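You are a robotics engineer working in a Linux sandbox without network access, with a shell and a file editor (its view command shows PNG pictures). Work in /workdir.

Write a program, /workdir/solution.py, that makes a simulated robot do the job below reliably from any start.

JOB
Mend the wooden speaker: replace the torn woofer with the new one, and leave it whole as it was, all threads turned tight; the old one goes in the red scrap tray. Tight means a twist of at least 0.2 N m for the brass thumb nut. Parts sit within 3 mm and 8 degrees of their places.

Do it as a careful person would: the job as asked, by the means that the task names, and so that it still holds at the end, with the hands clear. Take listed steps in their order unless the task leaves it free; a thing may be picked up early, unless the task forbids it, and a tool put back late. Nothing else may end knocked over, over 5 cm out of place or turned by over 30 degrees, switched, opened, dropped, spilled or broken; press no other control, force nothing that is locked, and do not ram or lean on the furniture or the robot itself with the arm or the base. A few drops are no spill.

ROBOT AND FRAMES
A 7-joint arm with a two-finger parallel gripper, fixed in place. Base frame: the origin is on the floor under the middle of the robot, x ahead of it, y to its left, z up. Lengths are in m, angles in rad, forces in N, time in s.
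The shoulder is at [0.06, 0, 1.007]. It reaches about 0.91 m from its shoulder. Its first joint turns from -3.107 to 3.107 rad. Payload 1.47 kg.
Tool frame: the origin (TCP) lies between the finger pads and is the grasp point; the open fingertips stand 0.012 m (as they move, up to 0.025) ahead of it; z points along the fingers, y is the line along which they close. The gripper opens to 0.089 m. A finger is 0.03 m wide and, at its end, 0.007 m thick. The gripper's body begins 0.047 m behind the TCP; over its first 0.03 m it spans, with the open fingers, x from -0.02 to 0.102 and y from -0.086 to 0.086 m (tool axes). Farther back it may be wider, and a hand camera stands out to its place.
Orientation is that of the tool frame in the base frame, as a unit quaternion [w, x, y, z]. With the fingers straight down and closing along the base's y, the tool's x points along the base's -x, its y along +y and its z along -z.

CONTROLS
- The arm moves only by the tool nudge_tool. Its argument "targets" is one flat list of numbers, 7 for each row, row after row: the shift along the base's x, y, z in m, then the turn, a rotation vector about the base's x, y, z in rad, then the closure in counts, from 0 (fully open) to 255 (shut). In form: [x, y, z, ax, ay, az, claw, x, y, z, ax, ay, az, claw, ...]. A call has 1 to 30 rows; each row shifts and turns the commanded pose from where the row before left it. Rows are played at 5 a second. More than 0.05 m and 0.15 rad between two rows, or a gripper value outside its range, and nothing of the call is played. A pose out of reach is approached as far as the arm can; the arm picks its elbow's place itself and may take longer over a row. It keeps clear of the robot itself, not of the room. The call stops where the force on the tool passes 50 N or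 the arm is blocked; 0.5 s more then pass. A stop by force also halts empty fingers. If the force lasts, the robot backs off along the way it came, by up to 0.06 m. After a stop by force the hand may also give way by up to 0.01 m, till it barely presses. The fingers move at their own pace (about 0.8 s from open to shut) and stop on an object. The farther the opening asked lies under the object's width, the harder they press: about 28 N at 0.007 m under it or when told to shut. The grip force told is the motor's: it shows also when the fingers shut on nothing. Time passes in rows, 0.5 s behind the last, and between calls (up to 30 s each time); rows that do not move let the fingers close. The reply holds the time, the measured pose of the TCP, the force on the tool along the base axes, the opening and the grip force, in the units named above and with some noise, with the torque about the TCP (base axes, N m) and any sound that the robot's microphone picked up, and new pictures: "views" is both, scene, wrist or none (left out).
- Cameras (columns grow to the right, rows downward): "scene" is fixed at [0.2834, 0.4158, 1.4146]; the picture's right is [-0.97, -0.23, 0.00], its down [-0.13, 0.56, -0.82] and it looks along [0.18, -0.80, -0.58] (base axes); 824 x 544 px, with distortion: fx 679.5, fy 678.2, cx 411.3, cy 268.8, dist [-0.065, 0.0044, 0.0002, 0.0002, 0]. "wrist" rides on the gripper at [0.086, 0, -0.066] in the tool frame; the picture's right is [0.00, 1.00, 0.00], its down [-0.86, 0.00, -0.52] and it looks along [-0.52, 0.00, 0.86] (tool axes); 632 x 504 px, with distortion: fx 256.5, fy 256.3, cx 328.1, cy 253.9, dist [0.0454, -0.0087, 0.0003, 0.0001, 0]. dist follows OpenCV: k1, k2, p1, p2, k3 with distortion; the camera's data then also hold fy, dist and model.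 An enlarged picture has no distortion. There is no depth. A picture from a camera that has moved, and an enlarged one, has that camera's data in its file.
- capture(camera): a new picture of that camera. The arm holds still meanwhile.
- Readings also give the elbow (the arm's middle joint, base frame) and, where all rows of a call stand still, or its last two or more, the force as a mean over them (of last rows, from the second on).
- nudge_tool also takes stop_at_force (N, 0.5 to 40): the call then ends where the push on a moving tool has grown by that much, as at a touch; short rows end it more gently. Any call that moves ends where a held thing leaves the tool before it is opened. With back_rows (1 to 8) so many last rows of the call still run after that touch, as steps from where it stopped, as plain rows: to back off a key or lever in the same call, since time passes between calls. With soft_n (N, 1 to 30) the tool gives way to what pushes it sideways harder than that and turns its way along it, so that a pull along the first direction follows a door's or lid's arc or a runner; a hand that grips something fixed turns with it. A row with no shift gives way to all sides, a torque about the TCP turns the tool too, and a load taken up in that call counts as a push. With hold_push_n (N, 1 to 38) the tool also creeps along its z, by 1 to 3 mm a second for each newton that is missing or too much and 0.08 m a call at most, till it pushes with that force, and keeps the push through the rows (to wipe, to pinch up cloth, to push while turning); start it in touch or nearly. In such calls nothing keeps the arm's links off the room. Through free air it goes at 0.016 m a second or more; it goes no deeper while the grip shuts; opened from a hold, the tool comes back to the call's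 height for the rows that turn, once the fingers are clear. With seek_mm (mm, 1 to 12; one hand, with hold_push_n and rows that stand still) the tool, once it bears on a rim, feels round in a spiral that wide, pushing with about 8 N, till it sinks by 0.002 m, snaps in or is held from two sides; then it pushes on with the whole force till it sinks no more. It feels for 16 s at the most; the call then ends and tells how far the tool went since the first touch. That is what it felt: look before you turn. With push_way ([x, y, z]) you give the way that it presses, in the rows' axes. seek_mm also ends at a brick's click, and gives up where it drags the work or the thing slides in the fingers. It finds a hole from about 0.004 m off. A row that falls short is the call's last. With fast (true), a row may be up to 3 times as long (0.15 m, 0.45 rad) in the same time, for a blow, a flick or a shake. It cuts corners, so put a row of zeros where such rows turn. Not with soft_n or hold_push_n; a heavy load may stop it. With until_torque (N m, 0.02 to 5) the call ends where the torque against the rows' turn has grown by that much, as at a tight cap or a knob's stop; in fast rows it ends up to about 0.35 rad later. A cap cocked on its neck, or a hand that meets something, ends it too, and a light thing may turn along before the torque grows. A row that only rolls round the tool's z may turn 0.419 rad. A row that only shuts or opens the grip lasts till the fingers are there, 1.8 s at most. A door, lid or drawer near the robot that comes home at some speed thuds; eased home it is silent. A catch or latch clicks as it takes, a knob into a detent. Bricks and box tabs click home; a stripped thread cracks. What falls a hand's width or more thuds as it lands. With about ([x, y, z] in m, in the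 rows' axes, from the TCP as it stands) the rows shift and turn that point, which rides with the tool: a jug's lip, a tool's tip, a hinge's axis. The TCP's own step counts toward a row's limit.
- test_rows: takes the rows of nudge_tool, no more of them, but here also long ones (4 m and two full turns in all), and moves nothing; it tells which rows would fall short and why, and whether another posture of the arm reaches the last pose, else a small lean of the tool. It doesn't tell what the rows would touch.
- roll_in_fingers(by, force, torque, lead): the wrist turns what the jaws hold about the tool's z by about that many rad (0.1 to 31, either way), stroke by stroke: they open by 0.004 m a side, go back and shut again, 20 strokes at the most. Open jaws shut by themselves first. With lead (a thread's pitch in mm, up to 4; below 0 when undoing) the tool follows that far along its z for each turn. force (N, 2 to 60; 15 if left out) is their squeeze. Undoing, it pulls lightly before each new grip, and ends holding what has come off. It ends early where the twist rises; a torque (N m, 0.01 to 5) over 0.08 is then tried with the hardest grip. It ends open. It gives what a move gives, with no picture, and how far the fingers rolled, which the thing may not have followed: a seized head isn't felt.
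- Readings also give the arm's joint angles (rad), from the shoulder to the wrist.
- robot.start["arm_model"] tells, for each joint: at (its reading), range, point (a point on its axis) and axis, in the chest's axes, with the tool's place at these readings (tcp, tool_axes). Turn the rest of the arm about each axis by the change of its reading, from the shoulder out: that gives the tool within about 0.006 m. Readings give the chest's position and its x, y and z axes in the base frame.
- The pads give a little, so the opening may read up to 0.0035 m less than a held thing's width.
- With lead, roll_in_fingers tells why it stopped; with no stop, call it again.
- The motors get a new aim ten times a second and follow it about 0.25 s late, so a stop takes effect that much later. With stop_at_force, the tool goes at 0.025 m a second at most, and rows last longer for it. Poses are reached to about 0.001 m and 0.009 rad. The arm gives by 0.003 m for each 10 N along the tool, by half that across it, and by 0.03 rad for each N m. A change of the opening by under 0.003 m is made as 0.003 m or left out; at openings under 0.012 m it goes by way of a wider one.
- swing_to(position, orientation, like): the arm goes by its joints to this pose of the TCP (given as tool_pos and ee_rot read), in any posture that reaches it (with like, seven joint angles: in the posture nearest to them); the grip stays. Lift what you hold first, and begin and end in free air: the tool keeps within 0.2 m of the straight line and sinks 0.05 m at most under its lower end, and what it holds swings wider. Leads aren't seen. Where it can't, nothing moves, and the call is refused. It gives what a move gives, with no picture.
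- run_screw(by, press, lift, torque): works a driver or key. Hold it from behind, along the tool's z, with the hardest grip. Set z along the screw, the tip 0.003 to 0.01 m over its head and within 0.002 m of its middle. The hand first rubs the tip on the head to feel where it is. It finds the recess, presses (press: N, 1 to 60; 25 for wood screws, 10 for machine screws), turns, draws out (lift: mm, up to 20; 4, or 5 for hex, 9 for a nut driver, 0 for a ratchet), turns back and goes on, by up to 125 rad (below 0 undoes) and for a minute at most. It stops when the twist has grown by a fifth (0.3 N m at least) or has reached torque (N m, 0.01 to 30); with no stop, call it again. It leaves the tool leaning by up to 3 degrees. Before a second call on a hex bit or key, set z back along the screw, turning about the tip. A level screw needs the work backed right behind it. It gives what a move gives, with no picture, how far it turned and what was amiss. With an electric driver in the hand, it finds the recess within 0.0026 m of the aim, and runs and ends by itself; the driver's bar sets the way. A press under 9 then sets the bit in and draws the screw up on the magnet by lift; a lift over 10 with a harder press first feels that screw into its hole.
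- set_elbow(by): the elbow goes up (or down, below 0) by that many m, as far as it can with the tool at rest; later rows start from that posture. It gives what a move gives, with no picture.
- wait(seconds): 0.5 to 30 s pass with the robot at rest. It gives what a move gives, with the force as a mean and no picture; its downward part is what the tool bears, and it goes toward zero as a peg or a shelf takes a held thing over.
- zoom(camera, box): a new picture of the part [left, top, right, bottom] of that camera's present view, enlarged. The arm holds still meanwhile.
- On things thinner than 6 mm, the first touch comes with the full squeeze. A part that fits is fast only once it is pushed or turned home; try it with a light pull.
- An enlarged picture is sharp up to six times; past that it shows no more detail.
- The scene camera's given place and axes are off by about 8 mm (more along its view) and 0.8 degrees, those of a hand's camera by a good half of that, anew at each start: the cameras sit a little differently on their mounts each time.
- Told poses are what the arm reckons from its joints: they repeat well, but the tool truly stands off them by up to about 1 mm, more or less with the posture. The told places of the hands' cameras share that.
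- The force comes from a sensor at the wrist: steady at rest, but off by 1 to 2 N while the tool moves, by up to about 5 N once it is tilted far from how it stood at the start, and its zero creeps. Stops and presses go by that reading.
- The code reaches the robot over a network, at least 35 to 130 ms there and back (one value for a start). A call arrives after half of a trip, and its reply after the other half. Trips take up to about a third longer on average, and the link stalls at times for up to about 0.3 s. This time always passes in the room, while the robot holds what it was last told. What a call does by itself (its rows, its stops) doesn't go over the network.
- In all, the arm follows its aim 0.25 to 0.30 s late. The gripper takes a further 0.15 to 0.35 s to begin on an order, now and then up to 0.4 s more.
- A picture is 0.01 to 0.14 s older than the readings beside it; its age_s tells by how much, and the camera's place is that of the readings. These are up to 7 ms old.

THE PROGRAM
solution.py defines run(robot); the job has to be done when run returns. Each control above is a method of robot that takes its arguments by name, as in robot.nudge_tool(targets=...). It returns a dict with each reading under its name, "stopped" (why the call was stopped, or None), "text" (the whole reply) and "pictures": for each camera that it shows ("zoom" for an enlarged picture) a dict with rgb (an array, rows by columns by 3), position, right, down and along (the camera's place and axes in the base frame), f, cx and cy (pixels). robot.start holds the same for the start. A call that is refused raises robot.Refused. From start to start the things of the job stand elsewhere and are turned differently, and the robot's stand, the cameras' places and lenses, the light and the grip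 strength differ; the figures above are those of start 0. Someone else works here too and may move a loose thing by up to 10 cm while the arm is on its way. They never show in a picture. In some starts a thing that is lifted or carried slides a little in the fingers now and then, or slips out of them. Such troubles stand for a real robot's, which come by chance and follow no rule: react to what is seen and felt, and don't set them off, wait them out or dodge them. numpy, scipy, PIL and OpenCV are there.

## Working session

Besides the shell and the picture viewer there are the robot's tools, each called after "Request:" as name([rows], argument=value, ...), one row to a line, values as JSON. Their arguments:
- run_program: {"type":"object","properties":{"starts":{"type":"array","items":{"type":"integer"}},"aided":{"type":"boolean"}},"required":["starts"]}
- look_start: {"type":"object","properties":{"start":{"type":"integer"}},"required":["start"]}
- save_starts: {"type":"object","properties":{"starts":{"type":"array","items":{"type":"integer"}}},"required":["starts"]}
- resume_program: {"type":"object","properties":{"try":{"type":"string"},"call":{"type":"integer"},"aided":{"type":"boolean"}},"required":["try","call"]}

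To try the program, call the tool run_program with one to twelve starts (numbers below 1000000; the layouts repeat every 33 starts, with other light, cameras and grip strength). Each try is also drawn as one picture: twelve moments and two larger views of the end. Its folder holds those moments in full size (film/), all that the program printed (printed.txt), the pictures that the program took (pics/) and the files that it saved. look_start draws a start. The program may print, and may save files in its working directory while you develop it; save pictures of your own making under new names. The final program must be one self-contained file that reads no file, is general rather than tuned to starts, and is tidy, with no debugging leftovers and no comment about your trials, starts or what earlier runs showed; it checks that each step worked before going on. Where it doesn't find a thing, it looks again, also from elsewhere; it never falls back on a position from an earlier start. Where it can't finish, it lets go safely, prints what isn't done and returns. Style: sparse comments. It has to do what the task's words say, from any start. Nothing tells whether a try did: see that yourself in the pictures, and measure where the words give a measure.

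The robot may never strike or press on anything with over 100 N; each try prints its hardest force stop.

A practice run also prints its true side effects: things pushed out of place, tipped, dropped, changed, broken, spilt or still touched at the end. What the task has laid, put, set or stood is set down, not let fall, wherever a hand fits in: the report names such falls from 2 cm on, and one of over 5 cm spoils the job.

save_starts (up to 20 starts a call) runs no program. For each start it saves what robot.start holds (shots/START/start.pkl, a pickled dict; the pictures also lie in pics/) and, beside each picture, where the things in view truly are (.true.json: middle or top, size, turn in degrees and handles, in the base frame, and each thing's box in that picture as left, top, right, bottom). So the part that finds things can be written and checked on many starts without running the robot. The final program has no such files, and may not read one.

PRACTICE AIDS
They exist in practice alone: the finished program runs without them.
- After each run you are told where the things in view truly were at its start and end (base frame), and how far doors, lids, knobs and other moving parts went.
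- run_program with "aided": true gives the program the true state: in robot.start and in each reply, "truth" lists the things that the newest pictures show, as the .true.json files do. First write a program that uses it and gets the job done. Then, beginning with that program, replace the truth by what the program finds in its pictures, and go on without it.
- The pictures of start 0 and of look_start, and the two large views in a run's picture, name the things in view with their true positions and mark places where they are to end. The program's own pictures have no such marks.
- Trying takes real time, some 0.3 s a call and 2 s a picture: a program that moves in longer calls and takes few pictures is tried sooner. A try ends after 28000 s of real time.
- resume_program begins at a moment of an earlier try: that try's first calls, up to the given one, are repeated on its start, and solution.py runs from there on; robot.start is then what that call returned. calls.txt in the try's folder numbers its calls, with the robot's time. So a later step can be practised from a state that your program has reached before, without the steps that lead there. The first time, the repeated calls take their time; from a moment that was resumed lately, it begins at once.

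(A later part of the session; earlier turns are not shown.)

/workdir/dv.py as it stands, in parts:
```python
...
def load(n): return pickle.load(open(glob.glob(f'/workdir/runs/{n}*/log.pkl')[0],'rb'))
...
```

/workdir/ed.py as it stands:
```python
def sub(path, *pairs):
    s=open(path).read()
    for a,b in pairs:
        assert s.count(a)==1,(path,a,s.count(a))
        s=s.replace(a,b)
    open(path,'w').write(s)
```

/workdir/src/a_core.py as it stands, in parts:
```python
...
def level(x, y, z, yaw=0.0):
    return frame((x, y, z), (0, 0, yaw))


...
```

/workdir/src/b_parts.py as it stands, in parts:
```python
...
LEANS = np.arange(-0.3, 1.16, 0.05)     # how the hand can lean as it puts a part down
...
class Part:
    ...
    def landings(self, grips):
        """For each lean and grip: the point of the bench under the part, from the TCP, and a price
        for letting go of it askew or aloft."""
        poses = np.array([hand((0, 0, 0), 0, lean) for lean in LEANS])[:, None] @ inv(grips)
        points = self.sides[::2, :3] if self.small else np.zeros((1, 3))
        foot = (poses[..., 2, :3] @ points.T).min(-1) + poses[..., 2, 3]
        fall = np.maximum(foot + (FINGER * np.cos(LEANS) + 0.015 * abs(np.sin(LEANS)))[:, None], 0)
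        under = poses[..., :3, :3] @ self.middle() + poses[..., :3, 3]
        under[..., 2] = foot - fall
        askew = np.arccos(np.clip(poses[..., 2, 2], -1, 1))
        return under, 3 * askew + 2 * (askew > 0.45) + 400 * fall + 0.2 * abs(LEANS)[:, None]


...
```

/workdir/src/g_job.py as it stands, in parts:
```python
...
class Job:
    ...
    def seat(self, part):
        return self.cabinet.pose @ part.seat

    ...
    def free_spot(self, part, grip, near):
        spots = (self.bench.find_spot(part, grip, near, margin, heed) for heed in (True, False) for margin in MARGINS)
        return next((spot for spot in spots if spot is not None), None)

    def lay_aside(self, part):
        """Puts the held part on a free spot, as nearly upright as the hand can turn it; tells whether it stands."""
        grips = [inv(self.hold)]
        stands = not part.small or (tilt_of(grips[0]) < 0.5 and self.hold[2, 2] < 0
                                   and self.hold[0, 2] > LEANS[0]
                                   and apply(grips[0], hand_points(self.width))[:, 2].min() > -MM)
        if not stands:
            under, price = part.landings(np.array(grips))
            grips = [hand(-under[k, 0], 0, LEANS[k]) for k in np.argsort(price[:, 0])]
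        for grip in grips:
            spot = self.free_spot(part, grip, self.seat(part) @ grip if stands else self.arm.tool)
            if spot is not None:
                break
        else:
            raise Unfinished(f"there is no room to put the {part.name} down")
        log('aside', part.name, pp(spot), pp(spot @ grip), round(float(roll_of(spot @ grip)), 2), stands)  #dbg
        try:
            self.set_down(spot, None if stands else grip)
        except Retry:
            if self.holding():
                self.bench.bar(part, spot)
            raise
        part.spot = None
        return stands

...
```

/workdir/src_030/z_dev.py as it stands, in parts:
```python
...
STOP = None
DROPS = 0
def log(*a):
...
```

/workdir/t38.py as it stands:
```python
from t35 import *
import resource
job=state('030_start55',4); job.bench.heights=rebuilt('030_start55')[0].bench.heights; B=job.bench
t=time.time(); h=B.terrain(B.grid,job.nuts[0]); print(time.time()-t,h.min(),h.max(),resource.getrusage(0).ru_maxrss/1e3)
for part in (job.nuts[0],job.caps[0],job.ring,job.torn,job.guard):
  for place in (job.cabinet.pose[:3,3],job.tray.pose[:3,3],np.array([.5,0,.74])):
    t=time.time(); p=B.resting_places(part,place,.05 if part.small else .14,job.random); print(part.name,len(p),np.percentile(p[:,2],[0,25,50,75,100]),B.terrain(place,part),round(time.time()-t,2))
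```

```bash
cd /workdir && grep -l "examine.* -0.9[0-9] \|examine.* -1.0 " runs/02[3-9]*/log.txt runs/03*/log.txt; grep -h -A7 "examine.* -0.9[0-9] \|examine.* -1.0 " runs/028*/log.txt runs/03*/log.txt | grep "examine\|odd\|aside" | cut -c1-170 | head -70; python - <<'E'
import pickle
S=pickle.load(open('/workdir/shots/0/start.pkl','rb'))
print([j['range'] for j in S['arm_model']['joints']] if 'joints' in S['arm_model'] else S['arm_model'])
E
```

```text
runs/023_start38/log.txt
runs/023_start39/log.txt
runs/025_start89/log.txt
runs/025_start92/log.txt
runs/027_start44/log.txt
runs/028_start116/log.txt
runs/028_start45/log.txt
runs/028_start48/log.txt
runs/030_start43/log.txt
runs/030_start48/log.txt
runs/030_start53/log.txt
runs/030_start60/log.txt
runs/030_start61/log.txt
 632  1211 examine black cap [64.5 33.5 74.9] (0.6664 0.3415 0.7593 y151.9 t5.6) -1.0 0.71 true-est [-1.05  1.2  -0.32] yaw 1.1 tilt 180
 641  1229 examine black cap [66.7  34.09 75.03] (0.6661 0.3417 0.7584 y-161.8 t3.1) -1.0 0.73 true-est [0.25 0.77 0.55] yaw -45.2 tilt 180
 641  1229 odd grip (0.6634 0.3227 0.7711 y-100.1 t30.7) lean 2.56 left 1.41 w 0.0160 cost 6.4 [0.]
 650  1255 aside black cap (0.3750 0.6100 0.7400 y-10.0 t0.0) (0.3525 0.6140 0.7649 y-10.0 t65.9) 1.3
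 375   677 examine red cap [57.36  5.8  81.67] (0.5738 0.0573 0.8268 y-102.2 t3.2) -1.0 0.26 true-est [ 21.46 168.18 -67.78] yaw -17.8 tilt 0
 384   690 examine red cap [64.  20.5 75.3] (0.5952 0.2240 0.7398 y101.2 t0.9) 1.0 0.44 true-est [-0.13  0.87 -0.76] yaw 138.8 tilt 0
 393   708 examine red cap [59.51 22.41 74.88] (0.5920 0.2221 0.7401 y-45.8 t11.9) 0.98 0.41 true-est [ 1.29  1.82 -0.87] yaw -74.2 tilt 0
 402   723 examine red cap [58.5 27.5 75.3] (0.5939 0.2229 0.7400 y-11.8 t5.8) 0.99 0.3 true-est [ 0.39  1.36 -0.99] yaw -108.2 tilt 0
 411   740 examine red cap [59.45 22.36 74.9 ] (0.5912 0.2218 0.7401 y127.6 t14.1) 0.97 0.4 true-est [ 1.71  1.88 -0.84] yaw 112.4 tilt 0
 600  1090 examine red cap [57.36  5.69 84.7 ] (0.5734 0.0574 0.8260 y141.5 t2.6) -1.0 0.28 true-est [ 21.83 168.02 -67.01] yaw 98.5 tilt 0
 609  1106 examine red cap [57.32  5.7  81.7 ] (0.5737 0.0573 0.8266 y-99.9 t2.7) -1.0 0.28 true-est [ 21.58 168.05 -67.57] yaw -20.1 tilt 0
 649  1172 examine red cap [61.   5.5 83.1] (0.5741 0.0576 0.8281 y-146.7 t19.0) -0.95 0.26 true-est [ 23.18 169.68 -69.63] yaw 26.7 tilt 0
 658  1192 examine red cap [57.21  5.55 81.96] (0.5734 0.0571 0.8253 y-151.9 t7.8) -0.99 0.27 true-est [ 22.92 167.48 -66.37] yaw 31.9 tilt 0
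 667  1207 examine red cap [58.5 12.5 83.1] (0.5888 0.1416 0.8340 y-78.7 t77.8) -0.21 0.22 true-est [ -3.24  81.08 -82.87] yaw -41.3 tilt 0
 676  1225 examine red cap [59.73 14.37 83.21] (0.5884 0.1411 0.8341 y81.1 t71.2) -0.32 0.21 true-est [ -2.54  81.5  -81.86] yaw 158.9 tilt 0
 685  1242 examine red cap [64.5  4.5 83.1] (0.6191 0.0224 0.8171 y-146.5 t77.6) -0.21 0.13 true-est [-30.13 210.3  -65.91] yaw 26.5 tilt 0
 695  1261 examine red cap [64.5 20.  75.3] (0.5954 0.2243 0.7394 y-173.0 t1.0) 1.0 0.46 true-est [-0.29  0.85 -0.44] yaw 53.0 tilt 0
 191   340 examine black cap [82.45  3.27 74.66] (0.8306 0.0269 0.7470 y-136.5 t88.8) -0.02 0.54 true-est [ 1.5  -0.93  1.21] yaw -178.5 tilt 90
 227   403 examine black cap [82.42  3.32 74.9 ] (0.8308 0.0271 0.7476 y46.0 t89.5) 0.01 0.52 true-est [ 1.39 -1.08  0.32] yaw -1.0 tilt 90
 236   419 examine black cap [82.43  3.34 74.77] (0.8305 0.0264 0.7480 y-139.7 t86.6) -0.06 0.48 true-est [ 1.5  -0.49  0.59] yaw -175.3 tilt 90
 224   458 examine thumb nut [41.5  42.   74.98] (0.4033 0.4336 0.7544 y-148.8 t1.8) -1.0 0.51 true-est [-0.09 -0.78 -0.39] yaw -170.2 tilt 180
 233   476 examine thumb nut [40.3  43.38 74.46] (0.4034 0.4340 0.7544 y177.7 t1.7) -1.0 0.49 true-est [-0.25 -0.92 -0.38] yaw -136.7 tilt 180
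 233   476 odd grip (0.3950 0.4307 0.7688 y-159.0 t8.8) landing 7.66 w 0.0255 cost 8.8 [-5.   -0.   25.19] [0.]
 240   502 aside thumb nut (0.0300 0.6850 0.7400 y20.0 t0.0) (0.0103 0.6778 0.7681 y20.0 t65.9) 1.29 False
 245   491 examine thumb nut [67.13 14.45 74.98] (0.6781 0.0890 0.7541 y116.2 t1.1) -1.0 0.49 true-est [ 0.82  0.08 -0.11] yaw 141.8 tilt 180
 254   506 examine thumb nut [67.82  8.89 74.44] (0.6782 0.0891 0.7541 y-39.9 t2.4) -1.0 0.52 true-est [ 0.99  0.05 -0.08] yaw -62.1 tilt 180
 254   506 odd grip (0.6791 0.0900 0.7655 y51.3 t9.2) landing 8.80 w 0.0255 cost 130.2 [-5.    0.   20.68] [60.17]
 268   536 examine thumb nut [67.79  8.89 74.98] (0.6780 0.0891 0.7543 y126.8 t2.0) -1.0 0.51 true-est [ 1.26 -0.09 -0.29] yaw 131.2 tilt 180
 277   554 examine thumb nut [67.76  8.91 74.45] (0.6783 0.0891 0.7547 y-164.7 t2.0) -1.0 0.52 true-est [ 0.95 -0.05 -0.7 ] yaw 62.7 tilt 180
 277   554 odd grip (0.6771 0.0837 0.7716 y70.6 t44.9) landing 8.18 w 0.0255 cost 136.4 [-15.     0.    22.61] [63.19]
 292   587 examine thumb nut [67.8   8.9  74.98] (0.6782 0.0890 0.7540 y4.2 t0.9) -1.0 0.5 true-est [0.75 0.12 0.04] yaw -106.2 tilt 180
 301   605 examine thumb nut [67.83  8.88 74.42] (0.6781 0.0893 0.7541 y81.8 t1.9) -1.0 0.47 true-est [ 1.   -0.13 -0.14] yaw 176.2 tilt 180
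 301   605 odd grip (0.6757 0.0847 0.7711 y62.6 t44.0) landing 8.18 w 0.0255 cost 141.8 [-15.    -0.    22.61] [64.36]
 316   638 examine thumb nut [67.8   8.91 74.98] (0.6780 0.0893 0.7538 y3.1 t2.0) -1.0 0.51 true-est [ 1.25 -0.33  0.2 ] yaw -105.1 tilt 180
 325   656 examine thumb nut [67.77  8.93 74.4 ] (0.6780 0.0892 0.7540 y127.5 t2.5) -1.0 0.51 true-est [ 1.19  0.02 -0.02] yaw 130.5 tilt 180
 325   656 odd grip (0.6746 0.0855 0.7710 y46.8 t43.4) landing 8.18 w 0.0255 cost 137.6 [-15.    -0.    22.61] [62.29]
 340   687 examine thumb nut [67.77  8.89 74.98] (0.6782 0.0894 0.7540 y81.8 t2.3) -1.0 0.48 true-est [ 1.05 -0.39  0.03] yaw 176.2 tilt 180
 349   705 examine thumb nut [67.78  8.94 74.42] (0.6783 0.0893 0.7545 y109.7 t1.5) -1.0 0.48 true-est [ 0.58 -0.12 -0.48] yaw 148.3 tilt 180
 349   705 odd grip (0.6764 0.0842 0.7713 y73.5 t44.8) landing 8.18 w 0.0255 cost 141.6 [-15.     0.    22.61] [62.78]
 364   740 examine thumb nut [67.85  8.91 74.98] (0.6781 0.0892 0.7538 y83.0 t1.4) -1.0 0.49 true-est [ 1.02 -0.11  0.17] yaw 175.0 tilt 180
 373   760 examine thumb nut [67.79  8.91 74.41] (0.6780 0.0891 0.7543 y3.1 t0.7) -1.0 0.48 true-est [ 1.04 -0.18 -0.27] yaw -105.1 tilt 180
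 373   760 odd grip (0.6774 0.0879 0.7657 y55.5 t17.4) landing 9.10 w 0.0255 cost 137.6 [-5.   -0.   20.58] [62.18]
 387   792 examine thumb nut [67.79  8.92 74.98] (0.6783 0.0891 0.7542 y2.9 t2.4) -1.0 0.49 true-est [ 0.41 -0.14 -0.24] yaw -104.9 tilt 180
 396   812 examine thumb nut [67.87  8.91 74.45] (0.6784 0.0891 0.7546 y70.6 t3.3) -1.0 0.52 true-est [ 0.93 -0.32 -0.65] yaw -172.6 tilt 180
 396   812 odd grip (0.6863 0.0978 0.7676 y52.4 t16.5) landing 7.36 w 0.0255 cost 46.1 [-5.   0.  25.1] [18.72]
 404   839 aside thumb nut (0.0100 0.6650 0.7400 y30.0 t0.0) (-0.0089 0.6541 0.7673 y30.0 t65.9) 1.15 False
 772  1428 examine thumb nut [43.97 34.04 74.98] (0.4415 0.3009 0.7544 y110.2 t2.6) -1.0 0.48 true-est [ 0.38  0.37 -0.43] yaw 29.8 tilt 180
 782  1447 examine thumb nut [44.17 30.05 74.47] (0.4417 0.3009 0.7544 y-24.8 t2.4) -1.0 0.44 true-est [ 0.46  0.38 -0.45] yaw 164.8 tilt 180
 782  1447 odd grip (0.4382 0.2927 0.7689 y-113.0 t8.1) landing 7.66 w 0.0255 cost 8.8 [-5.   -0.   25.19] [0.]
 790  1475 aside thumb nut (0.2050 0.5250 0.7400 y140.0 t0.0) (0.2212 0.5114 0.7678 y140.0 t65.9) -1.18 False
 450   837 examine thumb nut [59.64 -3.37 85.08] (0.6153 -0.0219 0.8284 y41.0 t16.2) -0.96 0.14 true-est [-1.38  0.36  0.37] yaw -154.0 tilt 81
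 481   890 examine thumb nut [59.5  -3.5  85.08] (0.6106 -0.0212 0.8287 y-58.6 t7.0) -0.99 0.11 true-est [ 0.64 -0.3   0.25] yaw -54.4 tilt 81
 490   912 examine thumb nut [63.   -3.5  81.58] (0.6121 -0.0214 0.8304 y-144.0 t4.5) -1.0 0.17 true-est [-0.57  0.02 -1.42] yaw 31.0 tilt 81
 499   932 examine thumb nut [58.5   0.   83.17] (0.6148 -0.0145 0.8207 y-31.5 t80.9) 0.16 0.36 true-est [ 0.16 -0.29  0.17] yaw -81.5 tilt 81
 508   952 examine thumb nut [61.07 -2.32 82.23] (0.6147 -0.0146 0.8202 y-91.8 t82.2) 0.14 0.29 true-est [ 0.16 -0.12  0.83] yaw -21.2 tilt 81
 517   970 examine thumb nut [59.5  -7.   81.58] (0.6151 -0.0145 0.8212 y122.6 t82.9) 0.12 0.28 true-est [-0.12 -0.23 -0.07] yaw 124.4 tilt 81
 526   990 examine thumb nut [61.1  -2.32 82.24] (0.6152 -0.0148 0.8210 y-32.4 t81.6) 0.15 0.31 true-est [-0.29  0.06 -0.02] yaw -80.6 tilt 81
 553  1043 examine thumb nut [56.   -8.5  83.17] (0.6083 -0.0393 0.8362 y-123.0 t16.1) -0.96 0.22 true-est [ 5.66 18.03 -7.46] yaw 10.0 tilt 81
 562  1064 examine thumb nut [ 59.5  -10.5   83.17] (0.6424 -0.1058 0.8221 y-107.2 t66.6) 0.4 0.24 true-est [-25.49  88.86  -2.85] yaw -5.8 tilt 81
 571  1084 examine thumb nut [ 63.55 -11.15  82.59] (0.6399 -0.1064 0.8169 y126.4 t58.8) 0.52 0.18 true-est [-23.25  89.21   1.48] yaw 120.6 tilt 81
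 580  1106 examine thumb nut [54.5   2.5  74.98] (0.5195 0.0187 0.7775 y-141.3 t89.8) 0.0 0.17 true-est [ 88.01 -34.31  44.48] yaw 28.3 tilt 81
 589  1126 examine thumb nut [51.5  -1.   83.17] (0.5169 0.0160 0.8230 y-101.1 t61.9) -0.47 0.17 true-est [ 91.18 -32.3    2.29] yaw -11.9 tilt 81
 708  1296 examine thumb nut [ 7.   58.5  74.98] (0.0502 0.5898 0.7541 y-72.6 t2.2) -1.0 0.47 true-est [ 0.62 -0.   -0.06] yaw 105.6 tilt 180
 717  1313 examine thumb nut [ 5.04 59.01 74.43] (0.0502 0.5900 0.7540 y130.9 t2.3) -1.0 0.5 true-est [ 0.79  0.3  -0.02] yaw -97.9 tilt 180
 717  1313 odd grip (0.0558 0.5829 0.7684 y-53.6 t8.6) landing 7.66 w 0.0255 cost 8.9 [-5.    0.   25.19] [0.04]
 722  1338 aside thumb nut (0.0150 0.5900 0.7400 y30.0 t0.0) (-0.0030 0.5796 0.7677 y30.0 t65.9) 1.16 False
{'at': [-1.47847, 0.03473, -0.02566, 1.67866, 0.00105, 1.42873, 1.6359], 'range': [[-3.05433, 3.05433], [-2.02458, 2.05949], [-3.05433, 3.05433], [-0.05236, 3.15905], [-3.05433, 3.05433], [-1.65806, 3.10669], [-3.05433, 3.05433]], 'point': [[0.06, 0.0, 0.0], [0.06, 0.0, 0.0], [0.0609, -0.0101, 0.2928], [0.0644, -0.0625, 0.291], [0.0878, -0.4117, 0.3191], [0.0878, -0.4117, 0.3191], [0.0929, -0.4875, 0.222]], 'axis': [[0.0, 0.0, 1.0], [0.9957, 0.0922, 0.0], [0.0032, -0.0346, 0.9994], [0.9978, 0.0667, -0.0009], [0.0659, -0.9877, -0.1421], [0.9978, 0.0665, 0.0001], [0.0001, 0.0005, -1.0]], 'slides': [False, False, False, False, False, False, False], 'tcp': [0.0929, -0.4875, 0.0722], 'tool_axes': [[-1.0, -0.0015, -0.0001], [-0.0015, 1.0, 0.0005], [0.0001, 0.0005, -1.0]]}
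```

```bash
cd /workdir && for r in 030_start43 030_start48 030_start53 030_start61 028_start45; do echo == $r; grep -n -A14 "aside thumb nut.*False" runs/$r/log.txt | grep "examine\|odd\|aside\|lower" | sed 's/stopped in row.*//' | cut -c1-170; done
```

```text
== 030_start43
126: 240   502 aside thumb nut (0.0300 0.6850 0.7400 y20.0 t0.0) (0.0103 0.6778 0.7681 y20.0 t65.9) 1.29 False
127- 246   522 lower 3.5 [-0.11  0.36 -0.05] w0.0255 F[ 0.   1.  -0.1] T[-0.03 -0.08 -0.1 ] j7 2.23 
128- 258   539 examine thumb nut [ 3.   68.5  74.98] (0.0059 0.6774 0.7396 y102.3 t0.8) 1.0 0.69 true-est [ 0.18 -0.44  0.38] yaw -109.3 tilt 0
129- 267   556 examine thumb nut [ 0.58 67.75 74.94] (0.0057 0.6773 0.7400 y159.0 t1.0) 1.0 0.7 true-est [ 0.37 -0.41 -0.04] yaw -166.0 tilt 0
== 030_start48
169: 404   839 aside thumb nut (0.0100 0.6650 0.7400 y30.0 t0.0) (-0.0089 0.6541 0.7673 y30.0 t65.9) 1.15 False
== 030_start53
339: 790  1475 aside thumb nut (0.2050 0.5250 0.7400 y140.0 t0.0) (0.2212 0.5114 0.7678 y140.0 t65.9) -1.18 False
341- 799  1500 lower 3.5 [ 0.44 -0.13  1.03] w0.0252 F[0.9 0.5 0.6] T[-0.03  0.09  0.15] j7 -2.51 
342- 810  1515 examine thumb nut [20.5  52.5  74.98] (0.2233 0.5109 0.7397 y120.9 t0.8) 1.0 0.68 true-est [0.71 0.17 0.26] yaw -53.9 tilt 0
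343- 819  1532 examine thumb nut [22.33 51.08 74.95] (0.2230 0.5109 0.7404 y85.3 t1.4) 1.0 0.67 true-est [ 0.82  0.16 -0.44] yaw -18.3 tilt 0
== 030_start61
297: 622  1134 aside thumb nut (0.1300 0.5300 0.7400 y150.0 t0.0) (0.1449 0.5214 0.7740 y150.0 t65.9) -1.21 False
298- 627  1151 lower 3.5 [0.38 0.22 0.57] w0.0256 F[-0.3 -0.3  1.1] T[-0.01 -0.11 -0.09] j7 -2.49 
299- 638  1166 examine thumb nut [13.   53.   74.98] (0.1315 0.5280 0.7398 y-109.8 t1.5) 1.0 0.67 true-est [ 0.28 -0.05  0.21] yaw -171.2 tilt 0
300- 647  1183 examine thumb nut [13.18 52.81 74.95] (0.1318 0.5281 0.7399 y-2.0 t1.7) 1.0 0.65 true-est [ 0.02 -0.22  0.15] yaw 81.0 tilt 0
331: 722  1338 aside thumb nut (0.0150 0.5900 0.7400 y30.0 t0.0) (-0.0030 0.5796 0.7677 y30.0 t65.9) 1.16 False
332- 727  1355 lower 3.5 [-0.71  0.08  1.84] w0.0259 F[-0.6 -1.1  0. ] T[ 0.07 -0.13  0.09] j7 2.53 
333- 738  1370 examine thumb nut [ 1.5  59.   74.98] (-0.0056 0.5745 0.7396 y-98.1 t0.4) 1.0 0.68 true-est [0.51 0.48 0.43] yaw -115.9 tilt 0
334- 747  1388 examine thumb nut [-0.55 57.45 74.93] (-0.0057 0.5747 0.7410 y-9.1 t2.4) 1.0 0.62 true-est [ 0.42  0.29 -1.03] yaw 155.1 tilt 0
== 028_start45
```

```bash
cd /workdir && python - <<'E'
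from ed import sub
sub('src/b_parts.py',("""        return under, 3 * askew + 2 * (askew > 0.45) + 400 * fall + 0.2 * abs(LEANS)[:, None]""",
"""        topples = (askew > 0.45) + 1.0 * (askew > 1.82)
        return under, 3 * askew + 2 * topples + 400 * fall + 0.2 * abs(LEANS)[:, None]"""))
sub('src/g_job.py',("""            spot = self.free_spot(part, grip, self.seat(part) @ grip if stands else self.arm.tool)""",
"""            spot = self.free_spot(part, grip, self.seat(part) @ grip if stands else self.arm.tool @ level(0, 0, 0, 1))"""))
E
sed -i "s/state('030_start55',4)/state('030_start55',2)/" t38.py; python t38.py; python t33.py
```

```text
0.6872491836547852 0.74 0.855 344.064
thumb nut 216182 [0.743  0.7715 0.8234 0.8395 0.8684] 0.82 0.9
thumb nut 63903 [0.743  0.7472 0.7513 0.7555 0.7855] 0.745 0.3
thumb nut 48029 [0.743  0.7461 0.7493 0.7524 0.7555] 0.74 0.21
red cap 216285 [0.743  0.7712 0.8232 0.8392 0.8684] 0.82 0.98
red cap 64401 [0.743  0.7472 0.7514 0.7556 0.7855] 0.745 0.32
red cap 47735 [0.743  0.7461 0.7492 0.7523 0.7555] 0.74 0.23
clamp ring 539793 [0.743  0.752  0.8057 0.8528 0.9   ] 0.82 0.62
clamp ring 598419 [0.743  0.752  0.7955 0.8475 0.9   ] 0.745 0.25
clamp ring 600000 [0.743  0.752  0.7951 0.8476 0.9   ] 0.74 0.06
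torn woofer 540079 [0.743  0.793  0.8059 0.8531 0.9   ] 0.74 0.58
torn woofer 598437 [0.743  0.793  0.7954 0.8477 0.9   ] 0.745 0.26
torn woofer 600000 [0.743  0.793  0.7955 0.8478 0.9   ] 0.74 0.07
wire guard 539795 [0.743  0.797  0.8056 0.8527 0.9   ] 0.82 0.65
wire guard 598463 [0.743  0.7954 0.797  0.8478 0.9   ] 0.745 0.22
wire guard 600000 [0.743  0.7953 0.797  0.8478 0.9   ] 0.74 0.05
028_start48 black cap up pick tilt 0.00 w 0.016 [ 1.7  0.  21. ] | put lean 0.00 askew 0.00 fall 0.0 True [0.09  0.575] 1.3 0.6 s
028_start48 black cap side pick tilt 0.00 w 0.020 [10.5 -1.  20.6] | put lean 0.00 askew 1.57 fall 0.0 False [0.115 0.615] 1.3 0.6 s
028_start48 black cap down pick tilt 0.18 w 0.016 [-5.1 -0.  24.4] | put lean 1.15 askew 1.81 fall 0.0 False [0.085 0.575] 1.5 0.6 s
028_start48 thumb nut up pick tilt 0.00 w 0.025 [ 3.6  0.  19.3] | put lean 0.00 askew 0.00 fall 0.0 True [0.5  0.53] 1.6 0.6 s
028_start48 thumb nut side pick tilt 0.32 w 0.025 [-4.3 -0.  19.1] | put lean 1.15 askew 0.74 fall -0.0 False [0.07 0.59] 1.8 0.6 s
028_start48 thumb nut down pick tilt 0.00 w 0.025 [-8.8  0.  23.4] | put lean 1.15 askew 1.99 fall -0.0 False [0.07 0.59] 1.6 0.5 s
028_start116 black cap up pick tilt 0.00 w 0.016 [-0.8  0.  20.9] | put lean 0.00 askew 0.00 fall 0.0 True [0.4 0.6] 2.2 0.8 s
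028_start116 black cap side pick tilt 0.00 w 0.016 [-12.8  -0.   19.6] | put lean 1.15 askew 0.42 fall 0.0 False [0.675 0.31 ] 1.8 0.5 s
028_start116 black cap down pick tilt 0.17 w 0.016 [-5.1  0.  24.3] | put lean 1.15 askew 1.82 fall 0.0 False [0.67 0.32] 2.0 0.4 s
028_start116 thumb nut up pick tilt 0.00 w 0.025 [ 4.4  0.  19.4] | put lean 0.00 askew 0.00 fall 0.0 True [0.4 0.6] 2.3 0.7 s
028_start116 thumb nut side pick tilt 0.00 w 0.025 [-8.6  0.  16.2] | put lean 1.15 askew 0.42 fall -0.0 False [0.685 0.29 ] 2.0 0.4 s
028_start116 thumb nut down pick tilt 0.00 w 0.025 [-6.8 -0.  23.4] | put lean 1.15 askew 1.99 fall -0.1 False [0.685 0.29 ] 2.0 0.4 s
028_start116 black cap up pick tilt 0.00 w 0.016 [-0.   0.  20.6] | put lean 0.00 askew 0.00 fall 0.0 True [0.425 0.585] 2.3 0.7 s
028_start116 black cap side pick tilt 0.00 w 0.016 [-15.    0.   19.6] | put lean 1.15 askew 0.42 fall -0.0 False [0.66 0.28] 1.9 0.9 s
028_start116 black cap down pick tilt 0.19 w 0.016 [-6.5  0.  26. ] | put lean 1.15 askew 1.80 fall 0.0 False [0.655 0.285] 2.3 0.8 s
028_start116 thumb nut up pick tilt 0.00 w 0.025 [ 1.   0.  19.3] | put lean 0.00 askew 0.00 fall 0.0 True [0.41  0.585] 2.4 0.6 s
028_start116 thumb nut side pick tilt 0.02 w 0.025 [-10.9   0.   17. ] | put lean 1.15 askew 0.41 fall -0.0 False [0.675 0.275] 2.2 0.8 s
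028_start116 thumb nut down pick tilt 0.00 w 0.025 [-5.9  0.  23.4] | put lean 1.15 askew 1.99 fall -0.2 False [0.69 0.28] 2.7 0.8 s
```

```bash
cd /workdir && python - <<'E'
from ed import sub
sub('src/b_parts.py',("topples = (askew > 0.45) + 1.0 * (askew > 1.82)","topples = (askew > 0.45) + 2 * (askew > 1.82)"))
E
python t33.py | grep down; ./build.sh dev && sed -i 's/^DROPS = 0/DROPS = 3/' solution.py; df -h /workdir | tail -1; du -sh runs
```

```text
028_start48 black cap down pick tilt 0.18 w 0.016 [-5.1  0.  24.5] | put lean 1.15 askew 1.81 fall 0.0 False [0.085 0.575] 1.1 0.5 s
028_start48 thumb nut down pick tilt 0.17 w 0.025 [-0.8  0.  25.1] | put lean 1.15 askew 1.82 fall 0.0 False [0.01  0.665] 1.2 0.4 s
028_start116 black cap down pick tilt 0.17 w 0.016 [-5.1  0.  24.4] | put lean 1.15 askew 1.82 fall 0.0 False [0.67 0.32] 1.9 0.4 s
028_start116 thumb nut down pick tilt 0.17 w 0.025 [-0.6  0.  25.4] | put lean 1.15 askew 1.82 fall 0.0 False [0.67 0.32] 2.1 0.8 s
028_start116 black cap down pick tilt 0.18 w 0.016 [-6.9  0.  25.8] | put lean 1.15 askew 1.81 fall 0.0 False [0.655 0.285] 2.0 0.8 s
028_start116 thumb nut down pick tilt 1.12 w 0.025 [-13.9   0.   22. ] | put lean 0.30 askew 1.73 fall -0.2 False [0.34 0.6 ] 2.6 0.7 s
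1980 solution.py
/dev/vda        252G   17G   65G  21% /
15G	runs
```

Request:
run_program(starts=[55,59,60,48,62,116,53,63,64,65,66,67], aided=true)

```text
start 55: the program ran to its end; ended at 1513 s after 771 calls; force stops 0; side effects: none; picture: runs/031_start55/film.png
truly, at the start (base frame, m): speaker cabinet middle [0.381, 0.365, 0.796], turned 5.0 degrees; woofer middle [0.664, 0.513, 0.774], turned -114.0 degrees; clamp ring middle [0.345, 0.361, 0.832], turned 5.0 degrees; brass thumb nut middle [0.352, 0.292, 0.845], turned 5.0 degrees; brass thumb nut middle [0.339, 0.43, 0.845], turned 5.0 degrees; red terminal cap middle [0.425, 0.351, 0.836], turned 5.0 degrees; black terminal cap middle [0.421, 0.386, 0.836], turned 5.0 degrees; wire guard middle [0.381, 0.365, 0.852], turned 5.0 degrees; torn woofer middle [0.362, 0.363, 0.806], turned 5.0 degrees; scrap tray top [0.195, 0.56, 0.744], turned 0.0 degrees; red scrap tray middle [0.195, 0.56, 0.755], turned 0.0 degrees
truly, at the end (base frame, m): speaker cabinet middle [0.381, 0.364, 0.796], turned 5.0 degrees; woofer middle [0.362, 0.363, 0.806], turned 6.0 degrees; clamp ring middle [0.345, 0.361, 0.832], turned 5.0 degrees; brass thumb nut middle [0.352, 0.292, 0.845], turned 141.0 degrees; brass thumb nut middle [0.338, 0.43, 0.845], turned -18.0 degrees; red terminal cap middle [0.424, 0.35, 0.836], turned -11.0 degrees; black terminal cap middle [0.421, 0.386, 0.836], turned 11.0 degrees; wire guard middle [0.381, 0.364, 0.852], turned 5.0 degrees; torn woofer middle [0.195, 0.561, 0.778], turned 0.0 degrees; scrap tray top [0.195, 0.56, 0.744], turned 0.0 degrees; red scrap tray middle [0.195, 0.56, 0.755], turned 0.0 degrees
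the hand was stopped on its way; trying again
the hand was stopped on its way; trying again
the hand was stopped on its way; trying again
the hand was stopped on its way; trying again
done

start 59: the program ran to its end; ended at 1269 s after 578 calls; force stops 0; side effects: none; picture: runs/031_start59/film.png
truly, at the start (base frame, m): speaker cabinet middle [0.645, 0.032, 0.796], turned -48.0 degrees; woofer middle [0.835, 0.171, 0.774], turned 133.0 degrees; clamp ring middle [0.621, 0.059, 0.832], turned -48.0 degrees; brass thumb nut middle [0.57, 0.014, 0.845], turned -48.0 degrees; brass thumb nut middle [0.673, 0.105, 0.845], turned -48.0 degrees; red terminal cap middle [0.66, -0.011, 0.836], turned -48.0 degrees; black terminal cap middle [0.687, 0.013, 0.836], turned -48.0 degrees; wire guard middle [0.645, 0.032, 0.852], turned -48.0 degrees; torn woofer middle [0.632, 0.047, 0.806], turned -48.0 degrees; scrap tray top [0.605, 0.329, 0.744], turned -45.0 degrees
truly, at the end (base frame, m): speaker cabinet middle [0.645, 0.033, 0.796], turned -48.0 degrees; woofer middle [0.835, 0.171, 0.774], turned 133.0 degrees; clamp ring middle [0.621, 0.06, 0.832], turned -48.0 degrees; brass thumb nut middle [0.601, 0.057, 0.822], turned -54.0 degrees; brass thumb nut middle [0.7, 0.217, 0.747], turned 9.0 degrees; red terminal cap middle [-0.022, 0.666, 0.749], turned -16.0 degrees; black terminal cap middle [-0.001, 0.597, 0.749], turned 75.0 degrees; wire guard middle [0.349, 0.411, 0.768], turned 40.0 degrees; torn woofer middle [0.632, 0.047, 0.806], turned -48.0 degrees; scrap tray top [0.605, 0.329, 0.744], turned -45.0 degrees; red scrap tray middle [0.605, 0.329, 0.755], turned -45.0 degrees
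the hand was stopped on its way; trying again
the hand was stopped on its way; trying again
the hand was stopped on its way; trying again
FAILED Unfinished('the thumb nut was not found')

start 60: the program ran to its end; ended at 1567 s after 808 calls; force stops 0; side effects: none; picture: runs/031_start60/film.png
truly, at the start (base frame, m): speaker cabinet middle [0.627, -0.067, 0.796], turned -50.0 degrees; woofer middle [0.861, 0.047, 0.774], turned -87.0 degrees; clamp ring middle [0.604, -0.039, 0.832], turned -50.0 degrees; brass thumb nut middle [0.551, -0.083, 0.845], turned -50.0 degrees; brass thumb nut middle [0.657, 0.005, 0.845], turned -50.0 degrees; red terminal cap middle [0.64, -0.111, 0.836], turned -50.0 degrees; black terminal cap middle [0.667, -0.088, 0.836], turned -50.0 degrees; wire guard middle [0.627, -0.067, 0.852], turned -50.0 degrees; torn woofer middle [0.614, -0.052, 0.806], turned -50.0 degrees; scrap tray top [0.605, 0.258, 0.744], turned -45.0 degrees
truly, at the end (base frame, m): speaker cabinet middle [0.626, -0.067, 0.796], turned -50.0 degrees; woofer middle [0.614, -0.052, 0.806], turned -50.0 degrees; clamp ring middle [0.603, -0.039, 0.832], turned -50.0 degrees; brass thumb nut middle [0.55, -0.083, 0.845], turned 148.0 degrees; brass thumb nut middle [0.657, 0.005, 0.845], turned -63.0 degrees; red terminal cap middle [0.639, -0.111, 0.836], turned -64.0 degrees; black terminal cap middle [0.667, -0.088, 0.836], turned -51.0 degrees; wire guard middle [0.626, -0.067, 0.852], turned -50.0 degrees; torn woofer middle [0.605, 0.258, 0.778], turned -45.0 degrees; scrap tray top [0.605, 0.258, 0.744], turned -45.0 degrees; red scrap tray middle [0.605, 0.258, 0.755], turned -45.0 degrees
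the hand was stopped on its way; trying again
the hand was stopped on its way; trying again
the wire guard did not come along; trying again
the hand was stopped on its way; trying again
done

start 48: the program ran to its end; ended at 2179 s after 1098 calls; force stops 0; side effects: none; picture: runs/031_start48/film.png
truly, at the start (base frame, m): speaker cabinet middle [0.66, -0.021, 0.796], turned -38.0 degrees; woofer middle [0.842, 0.152, 0.774], turned -138.0 degrees; clamp ring middle [0.631, 0.001, 0.832], turned -38.0 degrees; brass thumb nut middle [0.589, -0.053, 0.845], turned -38.0 degrees; brass thumb nut middle [0.674, 0.056, 0.845], turned -38.0 degrees; red terminal cap middle [0.682, -0.061, 0.836], turned -38.0 degrees; black terminal cap middle [0.704, -0.033, 0.836], turned -38.0 degrees; wire guard middle [0.66, -0.021, 0.852], turned -38.0 degrees; torn woofer middle [0.644, -0.009, 0.806], turned -38.0 degrees; scrap tray top [0.64, 0.294, 0.744], turned -45.0 degrees
truly, at the end (base frame, m): speaker cabinet middle [0.66, -0.021, 0.796], turned -38.0 degrees; woofer middle [0.842, 0.152, 0.774], turned -138.0 degrees; clamp ring middle [0.631, 0.001, 0.832], turned -38.0 degrees; brass thumb nut middle [0.589, -0.053, 0.845], turned -38.0 degrees; brass thumb nut middle [0.674, 0.056, 0.845], turned -38.0 degrees; red terminal cap middle [0.691, 0.125, 0.749], turned 50.0 degrees; black terminal cap middle [0.658, 0.21, 0.752], turned 50.0 degrees; wire guard middle [0.391, 0.38, 0.768], turned 40.0 degrees; torn woofer middle [0.644, -0.009, 0.806], turned -38.0 degrees; scrap tray top [0.641, 0.294, 0.744], turned -45.0 degrees; body sleeve middle [1.068, -0.177, 0.775], turned -45.0 degrees
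the hand was stopped on its way; trying again
the fingers met something over the black cap; trying again
the fingers met something over the black cap; trying again
the fingers met something over the black cap; trying again
the fingers met something over the black cap; trying again
FAILED Unfinished('the black cap was not found')

start 62: the program ran to its end; ended at 1125 s after 530 calls; force stops 0; side effects: none; picture: runs/031_start62/film.png
truly, at the start (base frame, m): speaker cabinet middle [0.624, 0.026, 0.796], turned -41.0 degrees; woofer middle [0.838, 0.094, 0.774], turned -120.0 degrees; clamp ring middle [0.597, 0.05, 0.832], turned -41.0 degrees; brass thumb nut middle [0.552, -0.002, 0.845], turned -41.0 degrees; brass thumb nut middle [0.643, 0.102, 0.845], turned -41.0 degrees; red terminal cap middle [0.644, -0.015, 0.836], turned -41.0 degrees; black terminal cap middle [0.668, 0.012, 0.836], turned -41.0 degrees; wire guard middle [0.624, 0.026, 0.852], turned -41.0 degrees; torn woofer middle [0.61, 0.039, 0.806], turned -41.0 degrees; scrap tray top [0.499, 0.364, 0.744], turned -45.0 degrees
truly, at the end (base frame, m): speaker cabinet middle [0.625, 0.026, 0.796], turned -41.0 degrees; woofer middle [0.611, 0.039, 0.806], turned -41.0 degrees; clamp ring middle [-0.057, 0.569, 0.746], turned 44.0 degrees; brass thumb nut middle [0.364, 0.496, 0.747], turned -35.0 degrees; brass thumb nut middle [0.416, 0.55, 0.747], turned 40.0 degrees; red terminal cap middle [0.726, -0.18, 0.749], turned -80.0 degrees; black terminal cap middle [0.661, -0.175, 0.749], turned -90.0 degrees; wire guard middle [0.411, 0.196, 0.768], turned -40.0 degrees; torn woofer middle [0.494, 0.369, 0.778], turned -47.0 degrees; scrap tray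 top [0.494, 0.37, 0.744], turned -47.0 degrees; green channel board middle [0.193, 0.655, 0.756], turned -45.0 degrees; blue channel board middle [0.238, 0.61, 0.756], turned -45.0 degrees; yellow fader cap middle [0.257, 0.725, 0.746], turned -45.0 degrees; needle meter middle [0.308, 0.689, 0.751], turned -45.0 degrees
the hand was stopped on its way; trying again
the hand was stopped on its way; trying again
the clamp ring is not where it was; trying again
the clamp ring did not come down where it should; trying again
the clamp ring did not come down where it should; trying again
the clamp ring did not come down where it should; trying again
the clamp ring did not come down where it should; trying again
FAILED Unfinished('there is no room to put the clamp ring down')

start 116: the program ran to its end; ended at 1447 s after 727 calls; force stops 0; side effects: none; picture: runs/031_start116/film.png
truly, at the start (base frame, m): speaker cabinet middle [0.461, 0.43, 0.796], turned -5.0 degrees; woofer middle [0.54, 0.638, 0.774], turned 126.0 degrees; clamp ring middle [0.425, 0.433, 0.832], turned -5.0 degrees; brass thumb nut middle [0.419, 0.364, 0.845], turned -5.0 degrees; brass thumb nut middle [0.431, 0.501, 0.845], turned -5.0 degrees; red terminal cap middle [0.501, 0.408, 0.836], turned -5.0 degrees; black terminal cap middle [0.504, 0.444, 0.836], turned -5.0 degrees; wire guard middle [0.461, 0.43, 0.852], turned -5.0 degrees; torn woofer middle [0.441, 0.431, 0.806], turned -5.0 degrees; scrap tray top [0.195, 0.56, 0.744], turned 0.0 degrees; red scrap tray middle [0.195, 0.56, 0.755], turned 0.0 degrees
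truly, at the end (base frame, m): speaker cabinet middle [0.46, 0.429, 0.796], turned -5.0 degrees; woofer middle [0.441, 0.431, 0.806], turned -5.0 degrees; clamp ring middle [0.424, 0.433, 0.832], turned -5.0 degrees; brass thumb nut middle [0.418, 0.364, 0.845], turned -36.0 degrees; brass thumb nut middle [0.43, 0.501, 0.845], turned -37.0 degrees; red terminal cap middle [0.5, 0.408, 0.836], turned -29.0 degrees; black terminal cap middle [0.504, 0.444, 0.836], turned -28.0 degrees; wire guard middle [0.46, 0.429, 0.852], turned -5.0 degrees; torn woofer middle [0.196, 0.56, 0.778], turned 0.0 degrees; red scrap tray middle [0.195, 0.56, 0.755], turned 0.0 degrees
the hand was stopped on its way; trying again
the clamp ring is not where it was; trying again
the hand was stopped on its way; trying again
the hand was stopped on its way; trying again
done

start 53: the program ran to its end; ended at 2635 s after 1351 calls; force stops 0; side effects: none; picture: runs/031_start53/film.png
truly, at the start (base frame, m): speaker cabinet middle [0.656, 0.002, 0.796], turned -47.0 degrees; woofer middle [0.897, 0.071, 0.774], turned 171.0 degrees; clamp ring middle [0.632, 0.029, 0.832], turned -47.0 degrees; brass thumb nut middle [0.581, -0.018, 0.845], turned -47.0 degrees; brass thumb nut middle [0.682, 0.076, 0.845], turned -47.0 degrees; red terminal cap middle [0.672, -0.041, 0.836], turned -47.0 degrees; black terminal cap middle [0.698, -0.016, 0.836], turned -47.0 degrees; wire guard middle [0.656, 0.002, 0.852], turned -47.0 degrees; torn woofer middle [0.643, 0.017, 0.806], turned -47.0 degrees; scrap tray top [0.64, 0.294, 0.744], turned -45.0 degrees; red scrap tray middle [0.64, 0.294, 0.755], turned -45.0 degrees
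truly, at the end (base frame, m): speaker cabinet middle [0.656, 0.003, 0.796], turned -47.0 degrees; woofer middle [0.643, 0.017, 0.806], turned -47.0 degrees; clamp ring middle [0.556, 0.1, 0.798], turned -43.0 degrees; brass thumb nut middle [0.526, 0.445, 0.747], turned 54.0 degrees; red terminal cap middle [0.726, 0.17, 0.749], turned -40.0 degrees; wire guard middle [0.055, 0.6, 0.768], turned -30.0 degrees; torn woofer middle [0.64, 0.294, 0.778], turned -45.0 degrees; body sleeve middle [1.068, -0.177, 0.775], turned -45.0 degrees; cream knob middle [1.16, -0.155, 0.748], turned -45.0 degrees; mesh head middle [1.133, -0.246, 0.771], turned -45.0 degrees; speaker leaflet middle [0.984, 0.347, 0.873], turned -50.0 degrees
the hand was stopped on its way; trying again
the hand was stopped on its way; trying again
the hand was stopped on its way; trying again
the fingers met something over the clamp ring; trying again
the fingers met something over the clamp ring; trying again
FAILED Unfinished('the clamp ring was not found')

start 63: the program ran to its end; ended at 831 s after 420 calls; force stops 0; side effects: none; picture: runs/031_start63/film.png
truly, at the start (base frame, m): speaker cabinet middle [0.227, 0.368, 0.796], turned -6.0 degrees; woofer middle [0.553, 0.396, 0.774], turned -92.0 degrees; clamp ring middle [0.191, 0.372, 0.832], turned -6.0 degrees; brass thumb nut middle [0.183, 0.304, 0.845], turned -6.0 degrees; brass thumb nut middle [0.198, 0.441, 0.845], turned -6.0 degrees; red terminal cap middle [0.266, 0.346, 0.836], turned -6.0 degrees; black terminal cap middle [0.27, 0.382, 0.836], turned -6.0 degrees; wire guard middle [0.227, 0.368, 0.852], turned -6.0 degrees; torn woofer middle [0.207, 0.37, 0.806], turned -6.0 degrees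; scrap tray top [0.383, 0.594, 0.744], turned -20.0 degrees; blue channel board middle [-0.163, 0.55, 0.756], turned 0.0 degrees
truly, at the end (base frame, m): speaker cabinet middle [0.227, 0.368, 0.796], turned -6.0 degrees; woofer middle [0.501, 0.391, 0.778], turned -95.0 degrees; clamp ring middle [0.155, 0.575, 0.746], turned 0.0 degrees; brass thumb nut middle [-0.044, 0.61, 0.747], turned -79.0 degrees; brass thumb nut middle [0.025, 0.615, 0.747], turned -85.0 degrees; red terminal cap middle [0.364, 0.464, 0.749], turned 2.0 degrees; black terminal cap middle [0.4, 0.375, 0.749], turned 0.0 degrees; wire guard middle [-0.035, 0.435, 0.768], turned 90.0 degrees; torn woofer middle [0.384, 0.595, 0.778], turned -20.0 degrees; scrap tray top [0.383, 0.594, 0.744], turned -20.0 degrees; red scrap tray middle [0.383, 0.594, 0.755], turned -20.0 degrees; body sleeve middle [0.83, 0.53, 0.775], turned 0.0 degrees
the hand was stopped on its way; trying again
the hand was stopped on its way; trying again
FAILED Unfinished('there is no room to put the new woofer down')

start 64: the program ran to its end; ended at 1634 s after 819 calls; force stops 0; side effects: none; picture: runs/031_start64/film.png
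truly, at the start (base frame, m): speaker cabinet middle [0.503, 0.412, 0.796], turned -59.0 degrees; woofer middle [0.774, 0.359, 0.774], turned -116.0 degrees; clamp ring middle [0.484, 0.443, 0.832], turned -59.0 degrees; brass thumb nut middle [0.425, 0.407, 0.845], turned -59.0 degrees; brass thumb nut middle [0.544, 0.478, 0.845], turned -59.0 degrees; red terminal cap middle [0.509, 0.367, 0.836], turned -59.0 degrees; black terminal cap middle [0.54, 0.385, 0.836], turned -59.0 degrees; wire guard middle [0.503, 0.412, 0.852], turned -59.0 degrees; torn woofer middle [0.493, 0.429, 0.806], turned -59.0 degrees; scrap tray top [0.322, 0.612, 0.744], turned -45.0 degrees; red scrap tray middle [0.322, 0.612, 0.755], turned -45.0 degrees
truly, at the end (base frame, m): speaker cabinet middle [0.503, 0.412, 0.796], turned -59.0 degrees; woofer middle [0.493, 0.429, 0.806], turned -59.0 degrees; clamp ring middle [0.484, 0.443, 0.832], turned -59.0 degrees; brass thumb nut middle [0.425, 0.407, 0.845], turned -113.0 degrees; brass thumb nut middle [0.544, 0.478, 0.845], turned 13.0 degrees; red terminal cap middle [0.509, 0.367, 0.836], turned -59.0 degrees; black terminal cap middle [0.54, 0.385, 0.836], turned -60.0 degrees; wire guard middle [0.503, 0.412, 0.852], turned -59.0 degrees; torn woofer middle [0.322, 0.612, 0.778], turned -45.0 degrees; scrap tray top [0.322, 0.612, 0.744], turned -45.0 degrees; red scrap tray middle [0.322, 0.612, 0.755], turned -45.0 degrees; speaker leaflet middle [0.613, 0.727, 0.873], turned -45.0 degrees; body sleeve middle [0.75, 0.142, 0.775], turned -45.0 degrees
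the hand was stopped on its way; trying again
the new woofer is not where it was; trying again
the hand was stopped on its way; trying again
the thumb nut did not come down where it should; trying again
the hand was stopped on its way; trying again
done

start 65: the program ran to its end; ended at 1338 s after 706 calls; force stops 0; side effects: none; picture: runs/031_start65/film.png
truly, at the start (base frame, m): speaker cabinet middle [0.554, 0.175, 0.796], turned -36.0 degrees; woofer middle [0.815, 0.105, 0.774], turned -149.0 degrees; clamp ring middle [0.525, 0.196, 0.832], turned -36.0 degrees; brass thumb nut middle [0.484, 0.14, 0.845], turned -36.0 degrees; brass thumb nut middle [0.565, 0.252, 0.845], turned -36.0 degrees; red terminal cap middle [0.577, 0.136, 0.836], turned -36.0 degrees; black terminal cap middle [0.599, 0.165, 0.836], turned -36.0 degrees; wire guard middle [0.554, 0.175, 0.852], turned -36.0 degrees; torn woofer middle [0.538, 0.187, 0.806], turned -36.0 degrees; scrap tray top [0.569, 0.435, 0.744], turned -45.0 degrees; red scrap tray middle [0.569, 0.435, 0.755], turned -45.0 degrees; blue channel board middle [0.309, 0.681, 0.756], turned -45.0 degrees
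truly, at the end (base frame, m): speaker cabinet middle [0.554, 0.175, 0.796], turned -36.0 degrees; woofer middle [0.538, 0.186, 0.806], turned -36.0 degrees; clamp ring middle [0.524, 0.195, 0.832], turned -36.0 degrees; brass thumb nut middle [0.484, 0.14, 0.845], turned -20.0 degrees; brass thumb nut middle [0.565, 0.252, 0.845], turned -53.0 degrees; red terminal cap middle [0.577, 0.136, 0.836], turned -56.0 degrees; black terminal cap middle [0.598, 0.165, 0.836], turned 6.0 degrees; wire guard middle [0.554, 0.175, 0.852], turned -36.0 degrees; torn woofer middle [0.569, 0.435, 0.778], turned -45.0 degrees; scrap tray top [0.569, 0.435, 0.744], turned -45.0 degrees; red scrap tray middle [0.569, 0.435, 0.755], turned -45.0 degrees
the hand was stopped on its way; trying again
the hand was stopped on its way; trying again
the hand was stopped on its way; trying again
the red cap is not where it was; trying again
done

start 66: the program ran to its end; ended at 1570 s after 828 calls; force stops 0; side effects: none; picture: runs/031_start66/film.png
truly, at the start (base frame, m): speaker cabinet middle [0.344, -0.394, 0.796], turned -88.0 degrees; woofer middle [0.614, -0.435, 0.774], turned -86.0 degrees; clamp ring middle [0.343, -0.358, 0.832], turned -88.0 degrees; brass thumb nut middle [0.274, -0.36, 0.845], turned -88.0 degrees; brass thumb nut middle [0.412, -0.356, 0.845], turned -88.0 degrees; red terminal cap middle [0.327, -0.437, 0.836], turned -88.0 degrees; black terminal cap middle [0.363, -0.436, 0.836], turned -88.0 degrees; wire guard middle [0.344, -0.394, 0.852], turned -88.0 degrees; torn woofer middle [0.343, -0.375, 0.806], turned -88.0 degrees; scrap tray top [0.56, -0.145, 0.744], turned -90.0 degrees; red scrap tray middle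 [0.56, -0.145, 0.755], turned -90.0 degrees
truly, at the end (base frame, m): speaker cabinet middle [0.343, -0.394, 0.796], turned -88.0 degrees; woofer middle [0.344, -0.375, 0.806], turned -88.0 degrees; clamp ring middle [0.343, -0.357, 0.832], turned -88.0 degrees; brass thumb nut middle [0.273, -0.36, 0.845], turned -4.0 degrees; brass thumb nut middle [0.411, -0.356, 0.845], turned 171.0 degrees; red terminal cap middle [0.327, -0.437, 0.836], turned -75.0 degrees; black terminal cap middle [0.363, -0.436, 0.836], turned -94.0 degrees; wire guard middle [0.343, -0.394, 0.852], turned -88.0 degrees; torn woofer middle [0.561, -0.146, 0.778], turned -90.0 degrees; scrap tray top [0.56, -0.145, 0.744], turned -90.0 degrees; red scrap tray middle [0.56, -0.145, 0.755], turned -90.0 degrees
the hand was stopped on its way; trying again
the hand was stopped on its way; trying again
the hand was stopped on its way; trying again
done

start 67: the program ran to its end; ended at 815 s after 402 calls; force stops 0; side effects: none; picture: runs/031_start67/film.png
truly, at the start (base frame, m): speaker cabinet middle [0.594, 0.079, 0.796], turned -43.0 degrees; woofer middle [0.864, 0.179, 0.774], turned -115.0 degrees; clamp ring middle [0.568, 0.103, 0.832], turned -43.0 degrees; brass thumb nut middle [0.521, 0.053, 0.845], turned -43.0 degrees; brass thumb nut middle [0.615, 0.154, 0.845], turned -43.0 degrees; red terminal cap middle [0.613, 0.037, 0.836], turned -43.0 degrees; black terminal cap middle [0.637, 0.064, 0.836], turned -43.0 degrees; wire guard middle [0.594, 0.079, 0.852], turned -43.0 degrees; torn woofer middle [0.58, 0.092, 0.806], turned -43.0 degrees; scrap tray top [0.569, 0.364, 0.744], turned -45.0 degrees; red scrap tray middle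 [0.569, 0.364, 0.755], turned -45.0 degrees
truly, at the end (base frame, m): speaker cabinet middle [0.594, 0.079, 0.796], turned -43.0 degrees; woofer middle [0.864, 0.179, 0.774], turned -115.0 degrees; clamp ring middle [0.568, 0.104, 0.832], turned -43.0 degrees; brass thumb nut middle [0.553, 0.094, 0.822], turned -54.0 degrees; brass thumb nut middle [0.685, 0.22, 0.747], turned -12.0 degrees; red terminal cap middle [0.48, 0.52, 0.749], turned 40.0 degrees; black terminal cap middle [0.735, -0.14, 0.749], turned -20.0 degrees; wire guard middle [0.326, 0.454, 0.768], turned 40.0 degrees; torn woofer middle [0.58, 0.092, 0.806], turned -43.0 degrees; scrap tray top [0.569, 0.364, 0.744], turned -45.0 degrees; red scrap tray middle [0.569, 0.364, 0.755], turned -45.0 degrees
the hand was stopped on its way; trying again
FAILED Unfinished('the thumb nut was not found')
```

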